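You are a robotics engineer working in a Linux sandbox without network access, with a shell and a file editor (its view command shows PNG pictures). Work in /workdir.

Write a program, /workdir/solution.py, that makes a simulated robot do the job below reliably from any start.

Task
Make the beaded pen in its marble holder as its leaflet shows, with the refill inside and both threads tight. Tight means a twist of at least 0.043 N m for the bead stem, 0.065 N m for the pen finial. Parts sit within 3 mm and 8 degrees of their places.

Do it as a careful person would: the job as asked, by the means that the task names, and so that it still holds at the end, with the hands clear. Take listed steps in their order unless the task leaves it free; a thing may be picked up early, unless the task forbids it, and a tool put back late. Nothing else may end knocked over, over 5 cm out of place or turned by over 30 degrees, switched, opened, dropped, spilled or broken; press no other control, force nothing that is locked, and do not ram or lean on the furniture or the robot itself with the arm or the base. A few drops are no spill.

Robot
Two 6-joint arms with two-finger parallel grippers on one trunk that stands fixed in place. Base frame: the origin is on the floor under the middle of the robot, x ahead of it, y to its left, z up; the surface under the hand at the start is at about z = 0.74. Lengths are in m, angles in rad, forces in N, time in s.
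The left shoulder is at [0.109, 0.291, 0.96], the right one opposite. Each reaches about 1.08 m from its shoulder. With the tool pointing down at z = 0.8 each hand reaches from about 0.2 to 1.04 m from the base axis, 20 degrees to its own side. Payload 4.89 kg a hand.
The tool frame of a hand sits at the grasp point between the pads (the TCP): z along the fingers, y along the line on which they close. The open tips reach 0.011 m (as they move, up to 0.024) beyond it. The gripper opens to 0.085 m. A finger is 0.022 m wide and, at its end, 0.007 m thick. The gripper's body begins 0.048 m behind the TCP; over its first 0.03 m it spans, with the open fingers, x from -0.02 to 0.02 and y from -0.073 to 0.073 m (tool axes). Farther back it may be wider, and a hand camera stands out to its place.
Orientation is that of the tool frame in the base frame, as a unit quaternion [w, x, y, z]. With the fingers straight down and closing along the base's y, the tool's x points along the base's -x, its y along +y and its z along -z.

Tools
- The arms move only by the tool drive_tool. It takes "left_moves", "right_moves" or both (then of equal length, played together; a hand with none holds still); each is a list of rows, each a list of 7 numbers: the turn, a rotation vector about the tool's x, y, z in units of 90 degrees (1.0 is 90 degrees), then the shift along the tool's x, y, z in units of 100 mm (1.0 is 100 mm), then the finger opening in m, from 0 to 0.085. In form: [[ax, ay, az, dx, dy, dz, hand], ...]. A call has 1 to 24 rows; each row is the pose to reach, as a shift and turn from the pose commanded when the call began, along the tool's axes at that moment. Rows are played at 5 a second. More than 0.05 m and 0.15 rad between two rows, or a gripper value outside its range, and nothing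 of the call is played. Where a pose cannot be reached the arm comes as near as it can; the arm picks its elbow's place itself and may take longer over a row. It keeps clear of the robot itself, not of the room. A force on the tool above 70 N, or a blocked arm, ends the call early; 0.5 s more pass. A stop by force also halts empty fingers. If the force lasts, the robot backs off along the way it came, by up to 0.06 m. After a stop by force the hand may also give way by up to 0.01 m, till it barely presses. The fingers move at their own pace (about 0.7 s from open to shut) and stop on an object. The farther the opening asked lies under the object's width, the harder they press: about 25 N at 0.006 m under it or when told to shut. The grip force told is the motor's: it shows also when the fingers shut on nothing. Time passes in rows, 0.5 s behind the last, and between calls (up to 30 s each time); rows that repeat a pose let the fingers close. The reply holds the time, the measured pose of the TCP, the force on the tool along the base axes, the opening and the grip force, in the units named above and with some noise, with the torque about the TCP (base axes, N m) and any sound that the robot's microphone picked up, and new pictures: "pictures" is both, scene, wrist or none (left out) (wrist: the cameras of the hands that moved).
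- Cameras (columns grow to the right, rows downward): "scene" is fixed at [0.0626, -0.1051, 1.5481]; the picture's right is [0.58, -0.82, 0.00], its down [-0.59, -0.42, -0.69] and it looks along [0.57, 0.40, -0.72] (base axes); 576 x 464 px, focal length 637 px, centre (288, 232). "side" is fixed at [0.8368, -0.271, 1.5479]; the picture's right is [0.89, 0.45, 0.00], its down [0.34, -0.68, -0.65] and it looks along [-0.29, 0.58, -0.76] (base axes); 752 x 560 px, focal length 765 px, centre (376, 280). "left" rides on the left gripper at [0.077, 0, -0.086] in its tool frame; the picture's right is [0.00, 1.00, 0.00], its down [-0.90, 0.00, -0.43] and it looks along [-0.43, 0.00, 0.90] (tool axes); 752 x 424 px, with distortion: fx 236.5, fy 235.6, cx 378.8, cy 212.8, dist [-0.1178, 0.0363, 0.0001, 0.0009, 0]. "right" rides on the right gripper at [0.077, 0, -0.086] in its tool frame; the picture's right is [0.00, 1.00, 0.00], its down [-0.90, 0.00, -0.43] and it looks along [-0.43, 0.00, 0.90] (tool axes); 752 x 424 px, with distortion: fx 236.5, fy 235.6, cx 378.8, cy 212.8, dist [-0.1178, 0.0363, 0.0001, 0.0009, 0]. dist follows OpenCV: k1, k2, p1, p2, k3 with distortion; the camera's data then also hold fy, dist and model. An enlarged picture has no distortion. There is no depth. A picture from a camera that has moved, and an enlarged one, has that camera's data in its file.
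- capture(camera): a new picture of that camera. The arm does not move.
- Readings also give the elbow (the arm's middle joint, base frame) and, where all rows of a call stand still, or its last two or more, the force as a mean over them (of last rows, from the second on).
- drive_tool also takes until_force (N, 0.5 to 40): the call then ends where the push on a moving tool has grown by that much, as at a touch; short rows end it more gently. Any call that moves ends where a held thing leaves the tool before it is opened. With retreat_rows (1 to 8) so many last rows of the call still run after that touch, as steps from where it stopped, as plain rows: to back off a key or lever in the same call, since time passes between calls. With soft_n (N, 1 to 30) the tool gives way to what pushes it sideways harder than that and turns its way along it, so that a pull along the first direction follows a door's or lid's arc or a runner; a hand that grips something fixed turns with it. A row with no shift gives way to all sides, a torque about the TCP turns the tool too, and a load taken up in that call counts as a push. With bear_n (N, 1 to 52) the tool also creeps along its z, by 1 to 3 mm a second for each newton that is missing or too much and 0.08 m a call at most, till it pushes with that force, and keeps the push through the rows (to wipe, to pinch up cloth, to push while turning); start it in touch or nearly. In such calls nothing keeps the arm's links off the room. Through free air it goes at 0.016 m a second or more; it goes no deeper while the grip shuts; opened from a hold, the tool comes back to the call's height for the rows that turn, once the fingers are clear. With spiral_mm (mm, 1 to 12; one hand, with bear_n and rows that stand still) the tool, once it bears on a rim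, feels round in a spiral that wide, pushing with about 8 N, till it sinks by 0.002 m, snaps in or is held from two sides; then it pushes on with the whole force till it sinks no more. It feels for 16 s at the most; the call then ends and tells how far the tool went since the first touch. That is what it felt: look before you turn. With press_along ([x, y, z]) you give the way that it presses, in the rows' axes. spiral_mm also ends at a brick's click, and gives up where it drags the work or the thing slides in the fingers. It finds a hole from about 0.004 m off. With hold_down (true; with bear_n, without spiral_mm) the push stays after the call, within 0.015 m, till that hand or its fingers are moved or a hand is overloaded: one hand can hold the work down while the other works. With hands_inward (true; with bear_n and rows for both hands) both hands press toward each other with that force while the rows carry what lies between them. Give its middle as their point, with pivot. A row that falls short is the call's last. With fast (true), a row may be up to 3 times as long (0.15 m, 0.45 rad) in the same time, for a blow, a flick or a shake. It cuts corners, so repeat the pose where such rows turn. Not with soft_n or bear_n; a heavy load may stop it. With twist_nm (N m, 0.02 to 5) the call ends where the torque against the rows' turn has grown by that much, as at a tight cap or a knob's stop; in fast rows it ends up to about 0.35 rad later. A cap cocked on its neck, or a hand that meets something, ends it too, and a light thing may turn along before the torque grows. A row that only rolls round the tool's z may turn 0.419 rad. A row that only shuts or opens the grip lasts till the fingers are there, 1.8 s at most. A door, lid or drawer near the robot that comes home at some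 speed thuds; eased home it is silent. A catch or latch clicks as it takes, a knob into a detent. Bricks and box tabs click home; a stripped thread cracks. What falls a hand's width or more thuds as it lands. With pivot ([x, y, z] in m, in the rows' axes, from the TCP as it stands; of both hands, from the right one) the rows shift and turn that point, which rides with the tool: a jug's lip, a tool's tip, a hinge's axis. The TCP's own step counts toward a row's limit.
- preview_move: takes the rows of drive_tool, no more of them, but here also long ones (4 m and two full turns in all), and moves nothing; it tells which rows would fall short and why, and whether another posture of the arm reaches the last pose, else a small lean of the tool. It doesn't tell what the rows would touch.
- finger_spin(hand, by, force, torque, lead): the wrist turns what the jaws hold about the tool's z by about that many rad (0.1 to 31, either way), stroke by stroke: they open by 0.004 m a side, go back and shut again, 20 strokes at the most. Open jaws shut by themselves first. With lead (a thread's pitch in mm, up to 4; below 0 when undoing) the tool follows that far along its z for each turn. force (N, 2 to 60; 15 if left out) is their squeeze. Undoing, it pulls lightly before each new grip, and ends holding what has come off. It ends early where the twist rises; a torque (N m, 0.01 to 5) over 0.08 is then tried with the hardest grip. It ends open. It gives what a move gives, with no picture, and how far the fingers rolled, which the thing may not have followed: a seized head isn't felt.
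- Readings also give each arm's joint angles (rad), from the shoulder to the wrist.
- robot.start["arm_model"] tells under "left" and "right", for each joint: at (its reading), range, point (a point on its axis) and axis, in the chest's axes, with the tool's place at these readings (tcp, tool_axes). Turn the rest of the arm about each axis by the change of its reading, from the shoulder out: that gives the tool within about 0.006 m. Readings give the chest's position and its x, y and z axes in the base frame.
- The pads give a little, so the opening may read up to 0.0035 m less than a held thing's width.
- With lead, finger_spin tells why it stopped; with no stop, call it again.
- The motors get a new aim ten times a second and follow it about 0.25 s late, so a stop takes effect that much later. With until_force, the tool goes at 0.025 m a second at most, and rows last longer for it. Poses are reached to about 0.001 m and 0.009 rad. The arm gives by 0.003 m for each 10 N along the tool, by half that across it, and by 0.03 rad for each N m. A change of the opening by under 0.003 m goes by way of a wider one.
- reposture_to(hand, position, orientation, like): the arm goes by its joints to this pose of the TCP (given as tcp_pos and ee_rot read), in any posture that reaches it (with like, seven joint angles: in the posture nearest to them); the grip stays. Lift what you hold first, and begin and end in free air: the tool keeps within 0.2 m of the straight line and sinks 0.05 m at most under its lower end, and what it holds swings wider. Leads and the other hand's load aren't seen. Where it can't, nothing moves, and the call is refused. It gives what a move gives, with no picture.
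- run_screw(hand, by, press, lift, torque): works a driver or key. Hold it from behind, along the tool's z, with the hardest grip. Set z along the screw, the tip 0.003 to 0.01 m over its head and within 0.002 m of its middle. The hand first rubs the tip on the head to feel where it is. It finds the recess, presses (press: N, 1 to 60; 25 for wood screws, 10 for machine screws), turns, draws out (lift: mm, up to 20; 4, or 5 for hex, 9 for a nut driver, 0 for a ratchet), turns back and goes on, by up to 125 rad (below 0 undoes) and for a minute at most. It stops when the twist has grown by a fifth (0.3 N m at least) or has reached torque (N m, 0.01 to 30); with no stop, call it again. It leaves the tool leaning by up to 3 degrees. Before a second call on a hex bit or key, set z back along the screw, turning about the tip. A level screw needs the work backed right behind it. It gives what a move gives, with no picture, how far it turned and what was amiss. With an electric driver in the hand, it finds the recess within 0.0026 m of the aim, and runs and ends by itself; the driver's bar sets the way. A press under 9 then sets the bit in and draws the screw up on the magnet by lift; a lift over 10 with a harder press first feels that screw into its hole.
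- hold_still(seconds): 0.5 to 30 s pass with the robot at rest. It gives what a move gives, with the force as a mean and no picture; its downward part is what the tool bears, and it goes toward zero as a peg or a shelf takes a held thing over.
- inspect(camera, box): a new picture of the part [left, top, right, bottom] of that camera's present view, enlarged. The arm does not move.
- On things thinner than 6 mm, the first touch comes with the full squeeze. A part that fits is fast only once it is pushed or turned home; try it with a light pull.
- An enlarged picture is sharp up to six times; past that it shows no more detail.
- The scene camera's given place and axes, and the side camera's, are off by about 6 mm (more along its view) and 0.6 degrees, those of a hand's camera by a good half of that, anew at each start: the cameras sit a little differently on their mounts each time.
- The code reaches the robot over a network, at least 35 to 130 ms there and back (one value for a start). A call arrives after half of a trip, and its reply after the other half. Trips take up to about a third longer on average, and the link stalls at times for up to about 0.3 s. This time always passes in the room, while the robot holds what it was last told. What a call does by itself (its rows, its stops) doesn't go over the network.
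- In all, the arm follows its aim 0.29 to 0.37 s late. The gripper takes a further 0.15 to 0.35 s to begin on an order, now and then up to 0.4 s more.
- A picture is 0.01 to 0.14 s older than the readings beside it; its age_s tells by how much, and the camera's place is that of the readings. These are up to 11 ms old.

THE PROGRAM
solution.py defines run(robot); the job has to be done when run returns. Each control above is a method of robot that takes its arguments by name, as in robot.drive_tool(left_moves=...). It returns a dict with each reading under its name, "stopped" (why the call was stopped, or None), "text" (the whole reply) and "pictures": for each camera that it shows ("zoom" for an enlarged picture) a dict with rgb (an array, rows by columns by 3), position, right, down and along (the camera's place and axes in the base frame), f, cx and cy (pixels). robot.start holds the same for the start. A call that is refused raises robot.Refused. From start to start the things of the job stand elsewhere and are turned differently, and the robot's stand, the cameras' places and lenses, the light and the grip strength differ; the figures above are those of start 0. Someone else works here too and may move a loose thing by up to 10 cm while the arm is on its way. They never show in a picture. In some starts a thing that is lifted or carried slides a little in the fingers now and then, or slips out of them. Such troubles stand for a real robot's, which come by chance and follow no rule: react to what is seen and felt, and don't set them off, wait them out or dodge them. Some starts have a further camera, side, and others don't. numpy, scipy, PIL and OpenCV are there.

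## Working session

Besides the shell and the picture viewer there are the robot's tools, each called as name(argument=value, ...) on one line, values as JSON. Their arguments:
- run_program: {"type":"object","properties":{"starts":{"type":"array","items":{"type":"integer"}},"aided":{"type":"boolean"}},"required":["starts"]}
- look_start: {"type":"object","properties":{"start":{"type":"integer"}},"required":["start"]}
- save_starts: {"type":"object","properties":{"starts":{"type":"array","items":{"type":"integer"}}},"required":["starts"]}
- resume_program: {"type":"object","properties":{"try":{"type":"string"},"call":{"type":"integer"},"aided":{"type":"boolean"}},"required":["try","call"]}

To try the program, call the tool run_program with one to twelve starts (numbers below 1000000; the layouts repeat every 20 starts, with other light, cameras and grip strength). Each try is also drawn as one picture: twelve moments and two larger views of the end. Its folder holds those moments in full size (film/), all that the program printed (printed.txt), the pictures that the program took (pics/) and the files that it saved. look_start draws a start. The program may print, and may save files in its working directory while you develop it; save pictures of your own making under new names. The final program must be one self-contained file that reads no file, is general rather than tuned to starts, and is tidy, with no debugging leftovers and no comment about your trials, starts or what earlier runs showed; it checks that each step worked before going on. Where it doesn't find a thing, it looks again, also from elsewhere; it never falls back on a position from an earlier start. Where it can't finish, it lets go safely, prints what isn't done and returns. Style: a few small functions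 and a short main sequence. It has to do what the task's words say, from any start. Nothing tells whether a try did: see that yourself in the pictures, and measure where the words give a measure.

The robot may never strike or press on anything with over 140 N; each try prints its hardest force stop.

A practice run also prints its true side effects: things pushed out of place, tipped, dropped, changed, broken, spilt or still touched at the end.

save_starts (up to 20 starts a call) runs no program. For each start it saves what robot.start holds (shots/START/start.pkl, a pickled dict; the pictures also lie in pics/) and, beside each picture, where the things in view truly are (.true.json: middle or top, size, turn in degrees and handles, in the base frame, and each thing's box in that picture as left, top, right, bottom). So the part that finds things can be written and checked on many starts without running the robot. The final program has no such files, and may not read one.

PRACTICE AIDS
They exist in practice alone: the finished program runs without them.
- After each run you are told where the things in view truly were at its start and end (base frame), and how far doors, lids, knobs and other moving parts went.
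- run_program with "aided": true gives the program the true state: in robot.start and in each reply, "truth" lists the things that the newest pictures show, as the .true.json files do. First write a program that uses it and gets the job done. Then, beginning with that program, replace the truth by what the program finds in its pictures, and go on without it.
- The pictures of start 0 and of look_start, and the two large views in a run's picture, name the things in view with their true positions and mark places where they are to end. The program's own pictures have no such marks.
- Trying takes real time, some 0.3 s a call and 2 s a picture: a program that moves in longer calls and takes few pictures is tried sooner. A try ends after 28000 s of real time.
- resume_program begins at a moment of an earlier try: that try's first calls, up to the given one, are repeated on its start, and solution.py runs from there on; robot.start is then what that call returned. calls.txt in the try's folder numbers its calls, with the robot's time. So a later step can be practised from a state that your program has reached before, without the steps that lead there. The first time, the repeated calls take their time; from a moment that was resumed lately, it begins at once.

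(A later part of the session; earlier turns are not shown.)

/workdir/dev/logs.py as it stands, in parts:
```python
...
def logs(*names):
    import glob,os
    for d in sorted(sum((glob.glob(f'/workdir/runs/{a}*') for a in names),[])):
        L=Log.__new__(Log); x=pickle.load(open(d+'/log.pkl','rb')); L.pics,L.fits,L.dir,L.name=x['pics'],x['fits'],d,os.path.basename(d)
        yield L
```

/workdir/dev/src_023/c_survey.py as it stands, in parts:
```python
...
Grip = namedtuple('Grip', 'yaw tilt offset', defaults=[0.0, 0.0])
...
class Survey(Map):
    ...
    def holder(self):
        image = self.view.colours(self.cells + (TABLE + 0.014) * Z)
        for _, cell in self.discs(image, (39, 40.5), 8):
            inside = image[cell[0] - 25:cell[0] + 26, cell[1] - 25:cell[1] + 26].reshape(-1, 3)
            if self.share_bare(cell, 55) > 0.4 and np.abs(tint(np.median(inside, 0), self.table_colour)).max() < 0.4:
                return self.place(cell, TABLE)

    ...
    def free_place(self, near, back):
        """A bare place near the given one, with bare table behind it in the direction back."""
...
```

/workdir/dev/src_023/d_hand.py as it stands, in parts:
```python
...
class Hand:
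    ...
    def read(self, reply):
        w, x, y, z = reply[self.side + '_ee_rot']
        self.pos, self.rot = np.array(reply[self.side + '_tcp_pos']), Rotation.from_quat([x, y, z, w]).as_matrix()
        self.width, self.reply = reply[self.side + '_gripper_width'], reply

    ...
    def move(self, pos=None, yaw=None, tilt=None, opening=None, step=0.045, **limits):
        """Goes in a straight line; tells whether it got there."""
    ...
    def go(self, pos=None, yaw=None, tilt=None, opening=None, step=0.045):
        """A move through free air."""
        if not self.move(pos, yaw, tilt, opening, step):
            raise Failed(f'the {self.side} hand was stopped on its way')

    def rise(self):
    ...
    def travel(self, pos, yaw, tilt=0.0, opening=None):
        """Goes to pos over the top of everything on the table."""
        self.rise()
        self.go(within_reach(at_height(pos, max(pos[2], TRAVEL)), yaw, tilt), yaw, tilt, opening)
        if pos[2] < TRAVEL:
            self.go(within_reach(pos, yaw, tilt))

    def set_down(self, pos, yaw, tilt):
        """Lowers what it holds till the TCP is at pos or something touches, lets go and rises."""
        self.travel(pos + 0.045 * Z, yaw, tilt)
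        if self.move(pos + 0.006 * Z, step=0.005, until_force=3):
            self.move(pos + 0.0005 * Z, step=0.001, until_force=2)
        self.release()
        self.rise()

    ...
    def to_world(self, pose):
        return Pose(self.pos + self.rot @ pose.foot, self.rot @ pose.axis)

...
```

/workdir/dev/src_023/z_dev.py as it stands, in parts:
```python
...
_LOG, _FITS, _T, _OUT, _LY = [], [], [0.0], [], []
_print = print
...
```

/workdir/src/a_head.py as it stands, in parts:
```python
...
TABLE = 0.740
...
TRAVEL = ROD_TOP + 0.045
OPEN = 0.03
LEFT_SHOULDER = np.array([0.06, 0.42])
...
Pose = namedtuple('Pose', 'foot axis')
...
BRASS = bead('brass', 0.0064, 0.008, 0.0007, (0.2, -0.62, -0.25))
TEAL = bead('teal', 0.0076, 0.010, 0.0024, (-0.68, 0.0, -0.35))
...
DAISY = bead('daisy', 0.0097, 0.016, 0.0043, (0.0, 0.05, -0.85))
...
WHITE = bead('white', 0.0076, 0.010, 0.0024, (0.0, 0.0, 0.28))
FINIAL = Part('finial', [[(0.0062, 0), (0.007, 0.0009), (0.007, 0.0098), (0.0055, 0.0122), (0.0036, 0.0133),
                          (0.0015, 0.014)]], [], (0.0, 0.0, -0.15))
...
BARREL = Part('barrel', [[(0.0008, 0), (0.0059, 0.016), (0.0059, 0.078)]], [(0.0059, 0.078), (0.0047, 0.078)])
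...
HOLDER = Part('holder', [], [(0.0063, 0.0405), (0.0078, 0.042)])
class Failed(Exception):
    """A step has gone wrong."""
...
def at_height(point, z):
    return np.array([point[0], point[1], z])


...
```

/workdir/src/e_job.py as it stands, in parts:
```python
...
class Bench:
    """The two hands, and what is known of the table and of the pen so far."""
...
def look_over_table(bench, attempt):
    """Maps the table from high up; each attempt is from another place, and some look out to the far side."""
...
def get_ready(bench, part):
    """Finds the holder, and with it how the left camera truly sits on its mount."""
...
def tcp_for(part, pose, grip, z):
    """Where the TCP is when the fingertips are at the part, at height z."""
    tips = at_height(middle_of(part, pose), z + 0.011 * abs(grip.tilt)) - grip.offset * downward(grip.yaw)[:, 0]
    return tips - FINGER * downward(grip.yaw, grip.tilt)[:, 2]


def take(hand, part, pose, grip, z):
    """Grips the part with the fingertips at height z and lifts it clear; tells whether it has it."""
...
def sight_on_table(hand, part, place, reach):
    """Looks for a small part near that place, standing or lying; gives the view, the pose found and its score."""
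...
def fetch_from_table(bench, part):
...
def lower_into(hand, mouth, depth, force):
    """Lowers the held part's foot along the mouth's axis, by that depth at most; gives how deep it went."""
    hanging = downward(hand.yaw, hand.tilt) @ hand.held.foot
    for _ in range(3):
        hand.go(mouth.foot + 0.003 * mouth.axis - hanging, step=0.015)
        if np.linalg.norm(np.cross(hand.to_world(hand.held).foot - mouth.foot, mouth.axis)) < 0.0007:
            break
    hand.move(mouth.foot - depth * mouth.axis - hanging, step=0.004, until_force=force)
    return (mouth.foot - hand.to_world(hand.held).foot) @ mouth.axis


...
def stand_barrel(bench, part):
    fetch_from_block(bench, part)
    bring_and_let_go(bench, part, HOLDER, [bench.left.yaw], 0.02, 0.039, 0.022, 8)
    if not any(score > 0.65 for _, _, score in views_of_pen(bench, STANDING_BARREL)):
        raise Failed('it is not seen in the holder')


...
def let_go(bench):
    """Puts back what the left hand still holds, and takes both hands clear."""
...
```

View /workdir/pics/m.png

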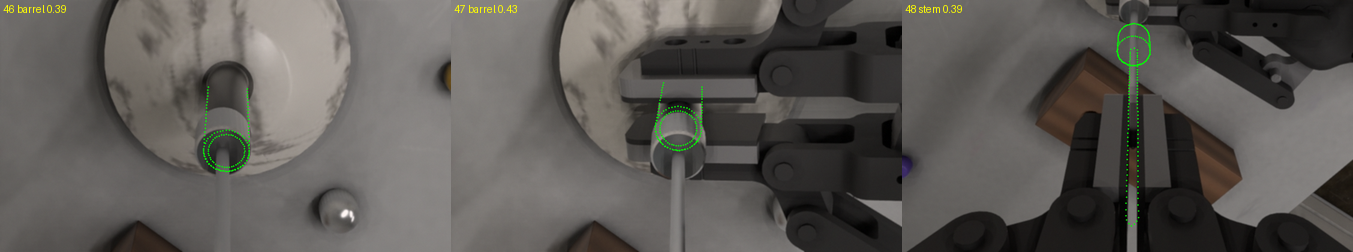

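```bash
cd /workdir && python3 - <<'E'
def rep(a,b):
    global s
    assert s.count(a)==1,a
    s=s.replace(a,b)
s=open('src/d_hand.py').read()
rep('''        """A move through free air."""
        if not self.move(pos, yaw, tilt, opening, step):
            raise Failed(f'the {self.side} hand was stopped on its way')
''','''        """A move through free air. One that merely falls short is tried once more."""
        if not self.move(pos, yaw, tilt, opening, step):
            if self.reply['stopped'] or not self.move(pos, yaw, tilt, step=step, until_force=4):
                raise Failed(f'the {self.side} hand was stopped on its way')
''')
open('src/d_hand.py','w').write(s)
s=open('src/e_job.py').read()
rep('''    for _ in range(3):
        hand.go(mouth.foot + 0.003 * mouth.axis - hanging, step=0.015)
        if np.linalg.norm(np.cross(hand.to_world(hand.held).foot - mouth.foot, mouth.axis)) < 0.0007:
            break
''','''    for _ in range(3):
        if not hand.move(mouth.foot + 0.003 * mouth.axis - hanging, step=0.005, until_force=force + 1):
            return 0.0
        if np.linalg.norm(np.cross(hand.to_world(hand.held).foot - mouth.foot, mouth.axis)) < 0.0007:
            break
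''')
open('src/e_job.py','w').write(s)
E
sed -i 's/        L=Log.__new__/        if not os.path.exists(d+"\/log.pkl"): continue\n        L=Log.__new__/' dev/logs.py
cat > dev/x8.py <<'E'


def _main(robot):
    bench = Bench(robot); hand = bench.left
    get_ready(bench, HOLDER); stand_barrel(bench, BARREL)
    rng = np.random.default_rng(int(bench.holder[0] * 1e7))
    for part in (BRASS, TEAL, FINIAL, DAISY, WHITE):
        look_over_table(bench, 0)
        fetch_from_table(bench, part)
        home = hand.taken_at
        spot = at_height(bench.survey.free_place(np.array([bench.holder[0] - 0.08, bench.holder[1] - 0.14, TABLE]), -X), TABLE)
        hand.set_down(at_height(spot, home[0][2]), 0.0, 0.0)
        look_over_table(bench, 0)
        hand.travel(at_height(spot, TRAVEL), 0.0, opening=OPEN)
        view, pose, score = sight_on_table(hand, part, spot, 0.01)
        grip = Grip(0.0, -0.45, 0.006)
        hand.travel(tcp_for(part, pose, grip, TABLE + 0.026), 0.0, -0.45)
        if not take(hand, part, pose, grip, TABLE + 0.002):
            _print(part.name, 'not taken for the test'); continue
        a, d = rng.uniform(-0.42, -0.33), rng.uniform(0.915, 1.02)
        far = np.r_[LEFT_SHOULDER + d * np.array([np.cos(a), np.sin(a)]), TABLE]
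        far[1] = max(far[1], bench.holder[1] - 0.2)
        hand.set_down(tcp_for(part, Pose(far, Z), Grip(a, -0.45, 0.006), TABLE + 0.002), a, -0.45)
        t = _T[0]
        try:
            fetch_from_table(bench, part)
            _print(part.name, 'far', far[:2] * 1000, 'd %.3f' % d, 'fetched in %.0f s' % (_T[0] - t))
            hand.set_down(*home)
        except Failed as e:
            _print(part.name, 'far', far[:2] * 1000, 'd %.3f' % d, 'FAILED', e); let_go(bench)
E
./build.sh dev/x8.py
```

```text
1198 solution.py
```

run_program(starts=[362,382,373], aided=true)

```text
start 362: the program ran to its end; ended at 970 s after 467 calls; force stops 0; side effects: none; picture: runs/028_start362/film.png
truly, at the start (base frame, m): pen barrel middle [0.798, 0.332, 0.783], turned -93.0 degrees; ink refill middle [0.754, 0.334, 0.777], turned -93.0 degrees; brass spacer bead middle [0.764, 0.188, 0.744], turned -82.0 degrees; teal clay bead middle [0.898, 0.096, 0.745], turned -131.0 degrees; pink clay bead middle [0.728, 0.059, 0.746], turned 1.0 degrees; daisy clay bead middle [0.655, 0.188, 0.748], turned 96.0 degrees; purple clay bead middle [0.887, 0.478, 0.746], turned -36.0 degrees; white clay bead middle [0.917, 0.186, 0.745], turned -151.0 degrees; brass spacer bead middle [0.821, 0.041, 0.744], turned 47.0 degrees; bead stem middle [0.709, 0.337, 0.818], turned -93.0 degrees; pen finial middle [0.767, 0.253, 0.747], turned 148.0 degrees; earring box middle [0.725, -0.058, 0.749], turned -86.0 degrees; pink mailer left front ear middle [0.665, -0.215, 0.741], turned to -0.0 degrees (shut 90.0, open 0.0); pink mailer left inner wall middle [0.743, -0.143, 0.741], turned to -0.0 degrees (shut 90.0, open 0.0); pen parts block middle [0.754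, 0.334, 0.757], turned -93.0 degrees; pink mailer left wall top middle [0.743, -0.174, 0.741], turned to -0.0 degrees (shut 90.0, open 0.0)
truly, at the end (base frame, m): pen barrel middle [0.835, 0.23, 0.785], turned -94.0 degrees; ink refill middle [0.754, 0.334, 0.777], turned -93.0 degrees; brass spacer bead middle [0.986, 0.101, 0.744], turned -108.0 degrees; teal clay bead middle [0.899, 0.096, 0.745], turned -98.0 degrees; pink clay bead middle [0.728, 0.059, 0.746], turned 1.0 degrees; daisy clay bead middle [0.655, 0.187, 0.748], turned 153.0 degrees; purple clay bead middle [0.887, 0.478, 0.746], turned -36.0 degrees; white clay bead middle [0.722, 0.14, 0.745], turned -135.0 degrees; brass spacer bead middle [0.763, 0.187, 0.744], turned 45.0 degrees; bead stem middle [0.709, 0.337, 0.818], turned -93.0 degrees; pen finial middle [0.767, 0.253, 0.747], turned 176.0 degrees; pink mailer left front ear middle [0.665, -0.215, 0.741], turned to -0.0 degrees (shut 90.0, open 0.0); earring box middle [0.725, -0.058, 0.749], turned -86.0 degrees; pink mailer left inner wall middle [0.743, -0.143, 0.741], turned to -0.0 degrees (shut 90.0, open 0.0); pink mailer left wall top middle [0.743, -0.174, 0.741], turned to -0.0 degrees (shut 90.0, open 0.0); pink mailer left outer wall middle [0.743, -0.205, 0.741], turned to -0.0 degrees (shut 90.0, open 0.0)
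truly, parts that move: pink mailer left front ear turns from 90 (shut) to 0 (open) degrees: -0 at the start, -0 to -0 on the way, -0 at the end; pink mailer left inner wall turns from 90 (shut) to 0 (open) degrees: -0 at the start, -0 to -0 on the way, -0 at the end; pink mailer left wall top turns from 90 (shut) to 0 (open) degrees: -0 at the start, -0 to -0 on the way, -0 at the end; pink mailer front wall turns from 90 (shut) to 0 (open) degrees: 0 at the start, 0 to 0 on the way, 0 at the end; pink mailer left outer wall turns from 90 (shut) to 0 (open) degrees: -0 at the start, -0 to -0 on the way, -0 at the end; pink mailer left lid wing turns from 90 (shut) to 0 (open) degrees: 0 at the start, 0 to 0 on the way, 0 at the end
brass bead far [985.1  99.1] d 0.979 fetched in 16 s
teal bead far [908.6  54.8] d 0.924 fetched in 58 s
finial far [999.8  37.5] d 1.015 fetched in 90 s
daisy bead far [995.4  54.7] d 1.004 fetched in 93 s
white bead far [1015.2   76.6] d 1.015 FAILED it is not found on the table
sim 970 s, real 1232 s, 119 pictures

start 382: the program ran to its end; ended at 825 s after 410 calls; force stops 0; side effects: none; picture: runs/028_start382/film.png
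truly, at the start (base frame, m): pen barrel middle [0.798, 0.332, 0.783], turned -93.0 degrees; ink refill middle [0.754, 0.334, 0.777], turned -93.0 degrees; brass spacer bead middle [0.764, 0.188, 0.744], turned -82.0 degrees; teal clay bead middle [0.898, 0.096, 0.745], turned -131.0 degrees; pink clay bead middle [0.728, 0.059, 0.746], turned 1.0 degrees; daisy clay bead middle [0.655, 0.188, 0.748], turned 96.0 degrees; purple clay bead middle [0.887, 0.478, 0.746], turned -36.0 degrees; white clay bead middle [0.917, 0.186, 0.745], turned -151.0 degrees; brass spacer bead middle [0.821, 0.041, 0.744], turned 47.0 degrees; bead stem middle [0.709, 0.337, 0.818], turned -93.0 degrees; pen finial middle [0.767, 0.253, 0.747], turned 148.0 degrees; pink mailer left front ear middle [0.665, -0.215, 0.741], turned to -0.0 degrees (shut 90.0, open 0.0); earring box middle [0.725, -0.058, 0.749], turned -86.0 degrees; pink mailer left inner wall middle [0.743, -0.143, 0.741], turned to -0.0 degrees (shut 90.0, open 0.0); pink mailer left wall top middle [0.743, -0.174, 0.741], turned to -0.0 degrees (shut 90.0, open 0.0); pink mailer left outer wall middle [0.743, -0.205, 0.741], turned to -0.0 degrees (shut 90.0, open 0.0)
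truly, at the end (base frame, m): pen barrel middle [0.835, 0.23, 0.785], turned -94.0 degrees; ink refill middle [0.754, 0.334, 0.777], turned -93.0 degrees; brass spacer bead middle [0.821, 0.041, 0.744], turned -87.0 degrees; teal clay bead middle [0.9, 0.097, 0.745], turned -110.0 degrees; pink clay bead middle [0.728, 0.059, 0.746], turned 1.0 degrees; daisy clay bead middle [0.656, 0.188, 0.748], turned 111.0 degrees; purple clay bead middle [0.887, 0.478, 0.746], turned -36.0 degrees; white clay bead middle [0.917, 0.185, 0.745], turned -127.0 degrees; brass spacer bead middle [0.979, 0.064, 0.744], turned 25.0 degrees; bead stem middle [0.709, 0.337, 0.818], turned -93.0 degrees; pen finial middle [0.767, 0.253, 0.747], turned 171.0 degrees; marble pen holder middle [0.835, 0.23, 0.761], turned -90.0 degrees; pen leaflet middle [1.118, 0.242, 0.873], turned -89.0 degrees; pink mailer left front ear middle [0.665, -0.215, 0.741], turned to -0.0 degrees (shut 90.0, open 0.0); pen parts block middle [0.754, 0.334, 0.757], turned -93.0 degrees; pink mailer front wall middle [0.663, -0.315, 0.741], turned to 0.0 degrees (shut 90.0, open 0.0)
truly, parts that move: pink mailer left front ear turns from 90 (shut) to 0 (open) degrees: -0 at the start, -0 to -0 on the way, -0 at the end; pink mailer left inner wall turns from 90 (shut) to 0 (open) degrees: -0 at the start, -0 to -0 on the way, -0 at the end; pink mailer left wall top turns from 90 (shut) to 0 (open) degrees: -0 at the start, -0 to -0 on the way, -0 at the end; pink mailer left outer wall turns from 90 (shut) to 0 (open) degrees: -0 at the start, -0 to -0 on the way, -0 at the end; pink mailer front wall turns from 90 (shut) to 0 (open) degrees: 0 at the start, 0 to 0 on the way, 0 at the end; pink mailer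 left lid wing turns from 90 (shut) to 0 (open) degrees: 0 at the start, 0 to 0 on the way, 0 at the end
brass bead far [978.9  63.4] d 0.986 fetched in 16 s
teal bead far [935.   98.2] d 0.932 fetched in 60 s
finial far [1000.2   29.8] d 1.018 fetched in 112 s
daisy bead far [902.1  52.9] d 0.919 fetched in 64 s
white bead far [928.5 111.4] d 0.922 fetched in 108 s
sim 825 s, real 1029 s, 90 pictures

start 373: the program ran to its end; ended at 229 s after 120 calls; force stops 0; side effects: none; picture: runs/028_start373/film.png
truly, at the start (base frame, m): pen barrel middle [0.784, 0.431, 0.783], turned -60.0 degrees; ink refill middle [0.745, 0.408, 0.777], turned -60.0 degrees; brass spacer bead middle [0.621, 0.303, 0.744], turned 156.0 degrees; teal clay bead middle [0.619, 0.241, 0.745], turned -60.0 degrees; pink clay bead middle [0.726, 0.124, 0.746], turned 34.0 degrees; daisy clay bead middle [0.586, 0.079, 0.748], turned -122.0 degrees; purple clay bead middle [0.703, 0.042, 0.746], turned -70.0 degrees; white clay bead middle [0.534, 0.02, 0.745], turned 57.0 degrees; brass spacer bead middle [0.803, 0.229, 0.744], turned 34.0 degrees; bead stem middle [0.706, 0.386, 0.818], turned -60.0 degrees; pen finial middle [0.66, 0.204, 0.747], turned 21.0 degrees; earring box middle [0.625, -0.058, 0.749], turned -86.0 degrees; pink mailer left inner wall middle [0.643, -0.143, 0.741], turned to -0.0 degrees (shut 90.0, open 0.0); pink mailer left wall top middle [0.643, -0.174, 0.741], turned to -0.0 degrees (shut 90.0, open 0.0); pink mailer left front ear middle [0.565, -0.214, 0.741], turned to -0.0 degrees (shut 90.0, open 0.0); pink mailer left outer wall middle [0.643, -0.205, 0.741], turned to -0.0 degrees (shut 90.0, open 0.0)
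truly, at the end (base frame, m): pen barrel middle [0.735, 0.23, 0.785], turned -60.0 degrees; ink refill middle [0.745, 0.408, 0.777], turned -60.0 degrees; brass spacer bead middle [0.918, 0.065, 0.744], turned 132.0 degrees; teal clay bead middle [0.836, -0.05, 0.747], turned 143.0 degrees; pink clay bead middle [0.726, 0.124, 0.746], turned 34.0 degrees; daisy clay bead middle [0.586, 0.079, 0.748], turned -122.0 degrees; purple clay bead middle [0.703, 0.042, 0.746], turned -70.0 degrees; white clay bead middle [0.534, 0.02, 0.745], turned 57.0 degrees; brass spacer bead middle [0.622, 0.303, 0.744], turned -5.0 degrees; bead stem middle [0.706, 0.386, 0.818], turned -60.0 degrees; pen finial middle [0.66, 0.204, 0.747], turned 21.0 degrees; pen leaflet middle [1.007, 0.235, 0.873], turned -81.0 degrees; pink mailer left front ear middle [0.565, -0.214, 0.741], turned to -0.0 degrees (shut 90.0, open 0.0); pink mailer left outer wall middle [0.643, -0.205, 0.741], turned to -0.0 degrees (shut 90.0, open 0.0); pink mailer front wall middle [0.563, -0.315, 0.741], turned to 0.0 degrees (shut 90.0, open 0.0); pink mailer left wall top middle [0.643, -0.174, 0.741], turned to -0.0 degrees (shut 90.0, open 0.0)
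truly, parts that move: pink mailer left inner wall turns from 90 (shut) to 0 (open) degrees: -0 at the start, -0 to -0 on the way, -0 at the end; pink mailer left wall top turns from 90 (shut) to 0 (open) degrees: -0 at the start, -0 to -0 on the way, -0 at the end; pink mailer left front ear turns from 90 (shut) to 0 (open) degrees: -0 at the start, -0 to -0 on the way, -0 at the end; pink mailer left outer wall turns from 90 (shut) to 0 (open) degrees: -0 at the start, -0 to -0 on the way, -0 at the end; pink mailer front wall turns from 90 (shut) to 0 (open) degrees: 0 at the start, 0 to 0 on the way, 0 at the end
brass bead far [917.4  64.6] d 0.928 fetched in 23 s
Traceback (most recent call last):
  File "solution.py", line 1191, in run
    globals().get('_main', _run)(_Spy(robot))
    ~~~~~~~~~~~~~~~~~~~~~~~~~~~~^^^^^^^^^^^^^
  File "solution.py", line 1112, in _main
    hand.set_down(tcp_for(part, Pose(far, Z), Grip(a, -0.45, 0.006), TABLE + 0.002), a, -0.45)
    ~~~~~~~~~~~~~^^^^^^^^^^^^^^^^^^^^^^^^^^^^^^^^^^^^^^^^^^^^^^^^^^^^^^^^^^^^^^^^^^^^^^^^^^^^^
  File "solution.py", line 457, in set_down
    self.travel(pos + 0.045 * Z, yaw, tilt)
    ~~~~~~~~~~~^^^^^^^^^^^^^^^^^^^^^^^^^^^^
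  File "solution.py", line 453, in travel
    self.go(within_reach(pos, yaw, tilt))
    ~~~~~~~^^^^^^^^^^^^^^^^^^^^^^^^^^^^^^
  File "solution.py", line 440, in go
    if not self.move(pos, yaw, tilt, opening, step):
           ~~~~~~~~~^^^^^^^^^^^^^^^^^^^^^^^^^^^^^^^
  File "solution.py", line 434, in move
    if not self.drive([(row[:3], downward(*row[3:])) for row in leg], **limits):
           ~~~~~~~~~~^^^^^^^^^^^^^^^^^^^^^^^^^^^^^^^^^^^^^^^^^^^^^^^^^^^^^^^^^^
  File "solution.py", line 421, in drive
    raise Slipped('it slipped out of the fingers')
<run_path>.Slipped: it slipped out of the fingers

sim 229 s, real 267 s, 27 pictures
```

```bash
cd /workdir; ls; ls runs | tail -20; cat build.sh; wc -l src/*.py
```

```text
build.sh
dev
mont.py
pics
runs
shots
solution.py
src
start0
026_start313
026_start314
026_start315
026_start316
026_start317
026_start318
026_start319
026_start320
026_start322
026_start325
026_start328
027_start313
027_start316
027_start318
027_start322
027_start328
027_start342
028_start362
028_start373
028_start382
#!/bin/bash
# usage: build.sh [final | extra.py]
cd /workdir
if [ "$1" = final ]; then cat src/[a-y]_*.py > solution.py; else cat src/[a-y]_*.py $1 src/z_dev.py > solution.py; fi
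python3 -c "import ast;ast.parse(open('solution.py').read())" && wc -l solution.py
  100 src/a_head.py
  150 src/b_vision.py
  123 src/c_survey.py
  125 src/d_hand.py
  591 src/e_job.py
   79 src/z_dev.py
 1168 total
```

```bash
cd /workdir; cat src/a_head.py src/b_vision.py
```

```text
"""Makes the beaded pen in its marble holder.

The left hand fetches every part and finds it with its own camera, by matching the part's
outline to the picture. The right hand holds the barrel while a thread is turned.
"""
from collections import namedtuple
from contextlib import suppress
from itertools import product

import cv2
import numpy as np
from scipy import ndimage
from scipy.optimize import least_squares
from scipy.spatial.distance import cdist
from scipy.spatial.transform import Rotation

X, Y, Z = np.eye(3)

# Heights above the floor, in m.
TABLE = 0.740
BLOCK_TOP = TABLE + 0.034
PEN_HINGE = TABLE + 0.031
HOLDER_TOP = TABLE + 0.042
BARREL_TOP = TABLE + 0.084
COLLAR_TOP = TABLE + 0.096
ROD_TOP = TABLE + 0.180
TRAVEL = ROD_TOP + 0.045
OPEN = 0.03
LEFT_SHOULDER = np.array([0.06, 0.42])

# A part is a solid of revolution: convex bodies and sharp rings, as (radius, height) over its foot.
# Its tint is its colour against the table's: log red/green, log blue/green, log brightness.
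Part = namedtuple('Part', 'name bodies rings tint', defaults=[(), None])
Pose = namedtuple('Pose', 'foot axis')


def bead(name, radius, height, corner, tint):
    lower = [(radius - corner * (1 - np.sin(t)), corner * (1 - np.cos(t))) for t in np.linspace(0, np.pi / 2, 6)]
    return Part(name + ' bead', [lower + [(r, height - h) for r, h in lower]], [(0.0032, height)], tint)


BRASS = bead('brass', 0.0064, 0.008, 0.0007, (0.2, -0.62, -0.25))
TEAL = bead('teal', 0.0076, 0.010, 0.0024, (-0.68, 0.0, -0.35))
PINK = bead('pink', 0.0084, 0.012, 0.0030, (0.77, 0.46, -0.15))
DAISY = bead('daisy', 0.0097, 0.016, 0.0043, (0.0, 0.05, -0.85))
PURPLE = bead('purple', 0.0084, 0.012, 0.0030, (0.21, 0.69, -0.3))
WHITE = bead('white', 0.0076, 0.010, 0.0024, (0.0, 0.0, 0.28))
FINIAL = Part('finial', [[(0.0062, 0), (0.007, 0.0009), (0.007, 0.0098), (0.0055, 0.0122), (0.0036, 0.0133),
                          (0.0015, 0.014)]], [], (0.0, 0.0, -0.15))
BEADS = [BRASS, TEAL, PINK, DAISY, PURPLE, WHITE, BRASS]
SMALL_PARTS = [BRASS, TEAL, PINK, DAISY, PURPLE, WHITE, FINIAL]
BARREL = Part('barrel', [[(0.0008, 0), (0.0059, 0.016), (0.0059, 0.078)]], [(0.0059, 0.078), (0.0047, 0.078)])
REFILL = Part('refill', [[(0.0005, 0), (0.003, 0.009), (0.003, 0.046)],
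                         [(0.003, 0.046), (0.003, 0.054), (0.002, 0.055)]])
STEM = Part('stem', [[(0.0064, 0.007), (0.0064, 0.019)], [(0.0014, 0.019), (0.0014, 0.101), (0.0004, 0.103)]],
            [(0.0064, 0.019)])
HOLDER = Part('holder', [], [(0.0063, 0.0405), (0.0078, 0.042)])


class Failed(Exception):
    """A step has gone wrong."""


class Slipped(Failed):
    """The part has left the fingers."""


def unit(v):
    return v / np.linalg.norm(v, axis=-1, keepdims=True)


def height(part):
    return max(h for body in (*part.bodies, part.rings) for _, h in body)


def radius(part):
    return max(r for body in (*part.bodies, part.rings) for r, _ in body)


def top_of(part, pose):
    return pose.foot + height(part) * pose.axis


def middle_of(part, pose):
    return pose.foot + height(part) / 2 * pose.axis


def at_height(point, z):
    return np.array([point[0], point[1], z])


def turn(vector):
    return Rotation.from_rotvec(vector).as_matrix()


def downward(yaw, tilt=0.0):
    """Orientation of a hand that points down, tipped about the line on which it closes."""
    return turn(yaw * Z) @ np.diag([-1.0, 1.0, -1.0]) @ turn(tilt * Y)


# ---------------------------------------------------------------- pictures

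def slopes(rgb, blur):
    """Colour slopes along the columns and the rows, relative to the local brightness."""
    soft = cv2.GaussianBlur(np.log(rgb.astype(np.float32) + 15), (0, 0), blur)
    return cv2.Sobel(soft, -1, 1, 0) * (blur / 8), cv2.Sobel(soft, -1, 0, 1) * (blur / 8)


def crossing(gx, gy, nx, ny):
    """How strongly the colour changes along the direction n, and not across it."""
    return np.maximum(np.linalg.norm(gx * nx + gy * ny, axis=-1) - np.linalg.norm(gx * ny - gy * nx, axis=-1), 0)


class View:
    """A picture of a hand's camera, with the camera's place corrected by the error of its mount."""

    def __init__(self, picture, hand_pos, hand_rot, mount):
        self.rgb, self.hand_pos, self.hand_rot = picture['rgb'], hand_pos, hand_rot
        self.focal = np.array([picture['f'], picture.get('fy', picture['f'])])
        self.centre = np.array([picture['cx'], picture['cy']]) - 0.5
        self.bend = picture.get('dist', [0, 0])[:2]
        self.given = Rotation.from_matrix([picture['right'], picture['down'], picture['along']]).as_matrix()
        self.slopes = {}
        self.remount(mount)

    def remount(self, mount):
        self.pos = self.hand_pos + mount[:3] @ self.given
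        self.axes = turn(mount[3:]) @ self.given

    def project(self, points):
        local = (points - self.pos) @ self.axes.T
        flat = local[..., :2] / np.maximum(local[..., 2:], 1e-3)
        r2 = (flat * flat).sum(-1, keepdims=True)
        return flat * (1 + self.bend[0] * r2 + self.bend[1] * r2 * r2) * self.focal + self.centre

    def shows(self, pixels):
        return ((pixels > 1) & (pixels < np.array(self.rgb.shape[1::-1]) - 2)).all(-1)

    def scale(self, point):
        """Pixels per metre at that point."""
        return self.focal[0] / ((point - self.pos) @ self.axes[2])

    def colours(self, points):
        pixels = self.project(points).astype(np.float32)
        return cv2.remap(self.rgb, pixels[..., 0], pixels[..., 1], cv2.INTER_LINEAR)

    def contrast(self, pixels, normals, blur=1.0):
        """Edge strength at rows of pixels, each row with its own normal."""
        if blur not in self.slopes:
            self.slopes[blur] = slopes(self.rgb, blur)
        pixels = pixels.astype(np.float32)
        gx, gy = (cv2.remap(g, pixels[..., 0], pixels[..., 1], cv2.INTER_LINEAR) for g in self.slopes[blur])
        return crossing(gx, gy, normals[:, None, :1], normals[:, None, 1:])


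def circle(centre, size, axis=Z, count=48):
    u = unit(np.cross(axis, X if abs(axis[0]) < 0.8 else Y))
    angles = np.linspace(0, 2 * np.pi, count, endpoint=False)[:, None]
    return centre + size * (np.cos(angles) * u + np.sin(angles) * np.cross(axis, u))


def silhouette(view, body, pose, count=96):
    surface = np.concatenate([circle(pose.foot + h * pose.axis, r, pose.axis, 72) for r, h in body])
    pixels = view.project(surface)
    hull = cv2.convexHull(pixels.astype(np.float32), returnPoints=False)[:, 0]
    hull = np.r_[hull, hull[0]]
    way = np.r_[0, np.cumsum(np.linalg.norm(np.diff(pixels[hull], axis=0), axis=1))]
    stops = np.linspace(0, way[-1], count, endpoint=False)
    return np.stack([np.interp(stops, way, coordinate) for coordinate in surface[hull].T], 1)


def outline(view, part, pose, floor=0.0):
    """Points on the part's visible edges above the floor height, and their normals in the picture."""
    loops = [silhouette(view, body, pose) for body in part.bodies]
    loops += [circle(pose.foot + h * pose.axis, r, pose.axis) for r, h in part.rings]
    pixels = [view.project(loop) for loop in loops]
    along = np.concatenate([unit(np.roll(p, -1, 0) - np.roll(p, 1, 0)) for p in pixels])
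    points = np.concatenate(loops)
    keep = (points[:, 2] > floor) & view.shows(np.concatenate(pixels))
    return points[keep], along[keep, ::-1] * [1, -1]


def agreement(view, points, normals, shifts=0.0, blur=1.0):
    """For each shift of the outline, the share of it that lies on edges of the picture."""
    if len(points) < 10:
        return np.zeros(1)
    contrast = view.contrast(view.project(points[:, None] + shifts), normals, blur)
    return (contrast / (contrast + 0.015)).mean(0)


def nearest_edges(view, points, normals, reach):
    """The picture's edges within reach (pixels) of the outline, and a weight for each."""
    steps = np.linspace(-reach, reach, 25)
    pixels = view.project(points)
    contrast = view.contrast(pixels[:, None] + steps[:, None] * normals[:, None], normals)
    best = (contrast * (1 - 0.4 * (steps / reach) ** 2)).argmax(1)
    strength = contrast[np.arange(len(best)), best] * (best > 0) * (best < len(steps) - 1)
    return pixels + steps[best, None] * normals, strength / (strength + 0.015)


def search(views, part, pose, reach, floor=0.0, hinge=None):
    """The pose within reach where the part's outline agrees best with the pictures.

    The part is shifted level or, given the height of a hinge, leant so that its top shifts.
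    """
    top = top_of(part, pose)
    steps = np.linspace(-reach, reach, 2 * min(int(reach * views[0].scale(top) / 2) + 1, 45) + 1)
    shifts = np.stack(np.meshgrid(steps, steps, [0]), -1).reshape(-1, 3)

    def share(z):
        return np.ones_like(z) if hinge is None else (z - hinge) / (top[2] - hinge)

    total = 0
    for view in views:
        points, normals = outline(view, part, pose, floor)
        total = total + agreement(view, points, normals, share(points[:, 2:, None]) * shifts, 1.5)
    foot = pose.foot + share(pose.foot[2]) * shifts[total.argmax()]
    return Pose(foot, unit(top + shifts[total.argmax()] - foot))


def refine(views, part, pose, floor=0.0, rise=0.0, lean=0.0):
    """Fits the pose to the edges; it may also rise (m) and lean (rad) by about so much. Gives pose and score."""
    give = np.array([0.003, 0.003, rise, lean, lean, lean])
    middle, change = middle_of(part, pose), np.zeros(6)

    def moved(points, change):
        return (points - middle) @ turn(change[3:] * give[3:]).T + middle + change[:3] * give[:3]

    def posed(change):
        return Pose(moved(pose.foot, change), turn(change[3:] * give[3:]) @ pose.axis)

    for reach in (3, 2):
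        pairs = []
        for view in views:
            points, normals = outline(view, part, posed(change), floor)
            if len(points):
                at_rest = (points - middle - change[:3] * give[:3]) @ turn(change[3:] * give[3:]) + middle
                pairs.append((view, at_rest, normals, *nearest_edges(view, points, normals, reach)))
        change = least_squares(lambda c: np.concatenate([c] + [
            ((view.project(moved(points, c)) - edges) * normals).sum(1) * weights
            for view, points, normals, edges, weights in pairs]), change, loss='soft_l1', f_scale=reach / 5).x
    pose = posed(change)
    return pose, np.mean([agreement(view, *outline(view, part, pose, floor))[0] for view in views])


def locate(views, part, pose, reach, floor=0.0, hinge=None, rise=0.0, lean=0.0):
    """Where the part is, near the given pose, and how well its outline agrees there (0 to 1)."""
    return refine(views, part, search(views, part, pose, reach, floor, hinge), floor, rise, lean)
```

```bash
cd /workdir; cat src/c_survey.py src/d_hand.py
```

```text
# ---------------------------------------------------------------- the table from above

Sighting = namedtuple('Sighting', 'place tint merit')
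Grip = namedtuple('Grip', 'yaw tilt offset', defaults=[0.0, 0.0])


def tint(colour, table_colour):
    red, green, blue = np.log((np.asarray(colour, float) + 15) / (table_colour + 15.0))
    return np.array([red - green, blue - green, (red + green + blue) / 3])


def tint_gap(part, seen):
    return np.linalg.norm((seen - part.tint) * [1, 1, 0.6])


class Map:
    """A picture laid flat on the table, with how deep each cell lies within something that isn't bare table."""

    def __init__(self, view, middle, cell, count):
        self.view = view
        steps = np.arange(-count, count + 1) * cell
        self.cells = np.stack(np.broadcast_arrays(middle[0] + steps[:, None], middle[1] + steps, 0.0), -1)
        self.image = view.colours(self.cells + (TABLE + 0.007) * Z)
        seen = view.shows(view.project(self.cells + TABLE * Z))
        plain = seen & (np.sqrt(sum(g * g for g in slopes(self.image, 1.0)).sum(-1)) < 0.022)
        patches, _ = ndimage.label(ndimage.binary_opening(plain, np.ones((5, 5))))
        light = self.image.min(-1) > 0.75 * np.percentile(self.image[seen].min(-1), 80)
        self.bare = patches == np.bincount(patches[light & (patches > 0)], minlength=1).argmax()
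        self.table_colour = np.median(self.image[self.bare], 0)
        self.depth = cell * np.where(seen, ndimage.distance_transform_edt(seen & ~self.bare), 10)

    def things(self, depth, place, nearest, farthest):
        """The cells that lie at least so deep within something, between these distances from the place."""
        cells = self.cells[::2, ::2, :2][self.depth[::2, ::2] > depth]
        away = np.linalg.norm(cells - place[:2], axis=-1)
        return cells[(nearest < away) & (away < farthest)]


class Survey(Map):
    """The whole table at 1 mm a cell, from one picture from high up."""

    def __init__(self, view):
        super().__init__(view, view.pos, 0.001, 450)
        self.sightings = self.small_things()

    def place(self, cell, z):
        return self.cells[tuple(cell)] + z * Z

    def share_bare(self, cell, size):
        around = np.round(circle(np.r_[cell, 0], size)[:, :2]).astype(int).clip(0, len(self.bare) - 1)
        return self.bare[tuple(around.T)].mean()

    @staticmethod
    def discs(image, sizes, count):
        """The cells that look most like the middle of a disc of one of these radii (mm), with their scores."""
        gx, gy = slopes(image, 1.0)
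        maps = np.zeros((len(sizes),) + image.shape[:2], np.float32)
        for angle in np.linspace(0, np.pi, 12, endpoint=False):
            nx, ny = float(np.cos(angle)), float(np.sin(angle))
            contrast = crossing(gx, gy, nx, ny)
            contrast /= contrast + 0.02
            for total, size in zip(maps, sizes):
                for way in (size, -size):
                    shift = np.float32([[1, 0, way * nx], [0, 1, way * ny]])
                    total += cv2.warpAffine(contrast, shift, image.shape[1::-1])
        score = maps.max(0) / 24
        tops = np.argwhere((score == ndimage.maximum_filter(score, 15)) & (score > 0.25))
        return sorted(((score[tuple(cell)], cell) for cell in tops), key=lambda top: -top[0])[:count]

    def holder(self):
        image = self.view.colours(self.cells + (TABLE + 0.014) * Z)
        for _, cell in self.discs(image, (39, 40.5), 8):
            inside = image[cell[0] - 25:cell[0] + 26, cell[1] - 25:cell[1] + 26].reshape(-1, 3)
            if self.share_bare(cell, 55) > 0.4 and np.abs(tint(np.median(inside, 0), self.table_colour)).max() < 0.4:
                return self.place(cell, TABLE)

    def block(self):
        """The middle of the wooden block's top and the direction of its row of parts, away from the robot."""
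        shades = np.log((self.view.colours(self.cells + BLOCK_TOP * Z) + 15.0) / (self.table_colour + 15.0))
        red, green, blue = cv2.GaussianBlur(shades, (0, 0), 1.0).transpose(2, 0, 1)
        brown = ndimage.binary_closing((red - green > 0.15) & (green - blue > 0.05) & (green < -0.25), np.ones((5, 5)))
        patches, _ = ndimage.label(ndimage.binary_opening(brown, np.ones((7, 7))))
        for number in np.nonzero(np.bincount(patches.ravel())[1:] > 4000)[0] + 1:
            middle, sides, angle = cv2.minAreaRect(np.argwhere(patches == number).astype(np.float32))
            if 45 < min(sides) < 85 and 125 < max(sides) < 175:
                angle = np.radians(angle) + (np.pi / 2 if sides[1] > sides[0] else 0)
                row = np.array([np.cos(angle), np.sin(angle), 0])
                return self.place(np.round(middle).astype(int), BLOCK_TOP), row * np.sign(row[0] + 1e-9)

    def small_things(self):
        """Everything of a bead's size that lies on bare table."""
        found = []
        for score, cell in self.discs(self.image, (6, 7, 8, 9, 10), 200):
            share = self.share_bare(cell, 23)
            if score > 0.5 and share > 0.3:
                place = self.place(cell, TABLE)
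                body = self.view.colours(circle(place + 0.008 * Z, 0.0045)[None])[0]
                around = self.view.colours(circle(place, 0.019)[None])[0]
                found.append(Sighting(place, tint(np.median(body, 0), np.median(around, 0)), score + 0.6 * share))
        return found

    def likely(self, part, attempt):
        """The sightings that may be this part, the likeliest first; the later the attempt, the more."""
        def doubt(sighting):
            return 2 * tint_gap(part, sighting.tint) - sighting.merit

        count, limit = ((1, -0.35), (2, -0.35), (4, 0.3))[min(attempt, 2)]
        return [sighting for sighting in sorted(self.sightings, key=doubt)[:count] if doubt(sighting) < limit]

    def strike_off(self, sighting):
        self.sightings = [other for other in self.sightings if other is not sighting]

    def free_place(self, near, back):
        """A bare place near the given one, with bare table behind it in the direction back."""
        things, steps = self.things(0.003, near, 0, 0.5), np.linspace(-0.05, 0.05, 7)

        def merit(place):
            strip = place + np.array([[0], [0.05], [0.1]]) * back
            return min(cdist(strip[:, :2], things).min(), 0.06) - 0.1 * np.linalg.norm(place - near)

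        return max((near + [dx, dy, 0] for dx in steps for dy in steps), key=merit)


# ---------------------------------------------------------------- a hand

def within_reach(pos, yaw=0.0, tilt=0.0):
    """The point itself, or the nearest at its height that the left hand reaches when turned so."""
    wrist = pos[:2] - 0.3 * downward(yaw, tilt)[:2, 2] - LEFT_SHOULDER
    reach = 0.103 + np.sqrt(0.81 ** 2 - (pos[2] - 0.718) ** 2)
    return at_height(pos[:2] - wrist * max(0, 1 - reach / np.linalg.norm(wrist)), pos[2])


class Hand:
    """One arm. It keeps track of the pose that it was last told, since rows count from there."""

    def __init__(self, robot, side):
        self.robot, self.side = robot, side
        self.read(robot.start)
        self.aim_here()
        self.opening, self.held, self.taken_at = 0.085, None, None
        picture = robot.start['pictures'][side]
        lever = np.array([picture['right'], picture['down'], picture['along']]) @ (picture['position'] - self.pos)
        self.mount = np.r_[lever, 0, 0, 0]
        self.wide_view = View(picture, self.pos, self.rot, self.mount)

    def read(self, reply):
        w, x, y, z = reply[self.side + '_ee_rot']
        self.pos, self.rot = np.array(reply[self.side + '_tcp_pos']), Rotation.from_quat([x, y, z, w]).as_matrix()
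        self.width, self.reply = reply[self.side + '_gripper_width'], reply

    def aim_here(self):
        self.aim = self.pos, self.rot
        self.yaw = np.arctan2(-self.rot[0, 1], self.rot[1, 1])
        self.tilt = np.arctan2(self.rot[2, 0], -self.rot[2, 2])

    def drive(self, poses, **limits):
        """Plays poses as rows; tells whether the hand got to the last."""
        (pos, rot), (goal_pos, goal_rot), width = self.aim, poses[-1], self.width
        rows = [[*Rotation.from_matrix(rot.T @ r).as_rotvec() / (np.pi / 2), *rot.T @ (p - pos) * 10, self.opening]
                for p, r in poses]
        self.read(self.robot.drive_tool(**{self.side + '_moves': np.round(rows, 6).tolist()}, **limits))
        slack = 0.004 + 0.02 * np.linalg.norm(goal_pos - pos)
        arrived = not self.reply['stopped'] and np.linalg.norm(self.pos - goal_pos) < slack
        if arrived:
            twisted = Rotation.from_matrix(goal_rot.T @ self.rot).as_rotvec()
            self.aim = goal_pos + 0.4 * (self.pos - goal_pos), goal_rot @ turn(0.4 * twisted)
        else:
            self.aim_here()
        if self.held and self.width < max(0.0012, width - 0.004):
            self.held = None
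            raise Slipped('it slipped out of the fingers')
        return arrived

    def move(self, pos=None, yaw=None, tilt=None, opening=None, step=0.045, **limits):
        """Goes in a straight line; tells whether it got there."""
        self.opening = self.opening if opening is None else opening
        start = np.r_[self.aim[0], self.yaw, self.tilt]
        goal = np.r_[start[:3] if pos is None else pos, self.yaw if yaw is None else yaw,
                     self.tilt if tilt is None else tilt]
        count = int(max(np.linalg.norm(goal[:3] - start[:3]) / step, np.linalg.norm(goal[3:] - start[3:]) / 0.13)) + 1
        way = np.linspace(start, goal, count + 1)[1:]
        for leg in np.array_split(way, (count + 21) // 22):
            self.yaw, self.tilt = leg[-1, 3:]
            if not self.drive([(row[:3], downward(*row[3:])) for row in leg], **limits):
                return False
        return True

    def go(self, pos=None, yaw=None, tilt=None, opening=None, step=0.045):
        """A move through free air. One that merely falls short is tried once more."""
        if not self.move(pos, yaw, tilt, opening, step):
            if self.reply['stopped'] or not self.move(pos, yaw, tilt, step=step, until_force=4):
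                raise Failed(f'the {self.side} hand was stopped on its way')

    def rise(self):
        if self.pos[2] < TRAVEL - 0.008:
            self.go(within_reach(at_height(self.aim[0], TRAVEL), self.yaw, self.tilt), step=0.035)

    def travel(self, pos, yaw, tilt=0.0, opening=None):
        """Goes to pos over the top of everything on the table."""
        self.rise()
        self.go(within_reach(at_height(pos, max(pos[2], TRAVEL)), yaw, tilt), yaw, tilt, opening)
        if pos[2] < TRAVEL:
            self.go(within_reach(pos, yaw, tilt))

    def set_down(self, pos, yaw, tilt):
        """Lowers what it holds till the TCP is at pos or something touches, lets go and rises."""
        self.travel(pos + 0.045 * Z, yaw, tilt)
        if self.move(pos + 0.006 * Z, step=0.005, until_force=3):
            self.move(pos + 0.0005 * Z, step=0.001, until_force=2)
        self.release()
        self.rise()

    def roll(self, yaw, sink=0.0):
        """Rolls about the tool's own axis to that yaw and sinks meanwhile."""
        (pos, rot), angle = self.aim, self.yaw - yaw
        shares = np.linspace(0, 1, int(abs(angle) / 0.41) + 2)[1:]
        self.yaw = yaw
        self.drive([(pos + share * sink * rot[:, 2], rot @ turn(share * angle * Z)) for share in shares])

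    def grip(self, opening):
        self.opening = opening
        self.drive([self.aim])

    def release(self):
        self.held = None
        self.grip(OPEN)

    def to_world(self, pose):
        return Pose(self.pos + self.rot @ pose.foot, self.rot @ pose.axis)

    def to_tool(self, pose):
        return Pose(self.rot.T @ (pose.foot - self.pos), self.rot.T @ pose.axis)

    def picture(self, box):
        reply = self.robot.inspect(camera=self.side, box=[int(round(edge)) for edge in box])
        return View(reply['pictures']['zoom'], self.pos, self.rot, self.mount)

    def look(self, *points, margin=0.015):
        """An enlarged picture that shows these points with a margin round them."""
        wide = self.wide_view
        around = np.array([p + margin * way for p in points for way in (X, -X, Y, -Y)])
        pixels = wide.project((around - self.pos) @ self.rot @ wide.hand_rot.T + wide.hand_pos)
        size = np.array(wide.rgb.shape[1::-1])
        half = size / 2 * np.clip((np.ptp(pixels, axis=0) / size).max(), 1 / 6, 1)
        middle = np.clip((pixels.min(0) + pixels.max(0)) / 2, half, size - half)
        return self.picture([*middle - half, *middle + half])
```

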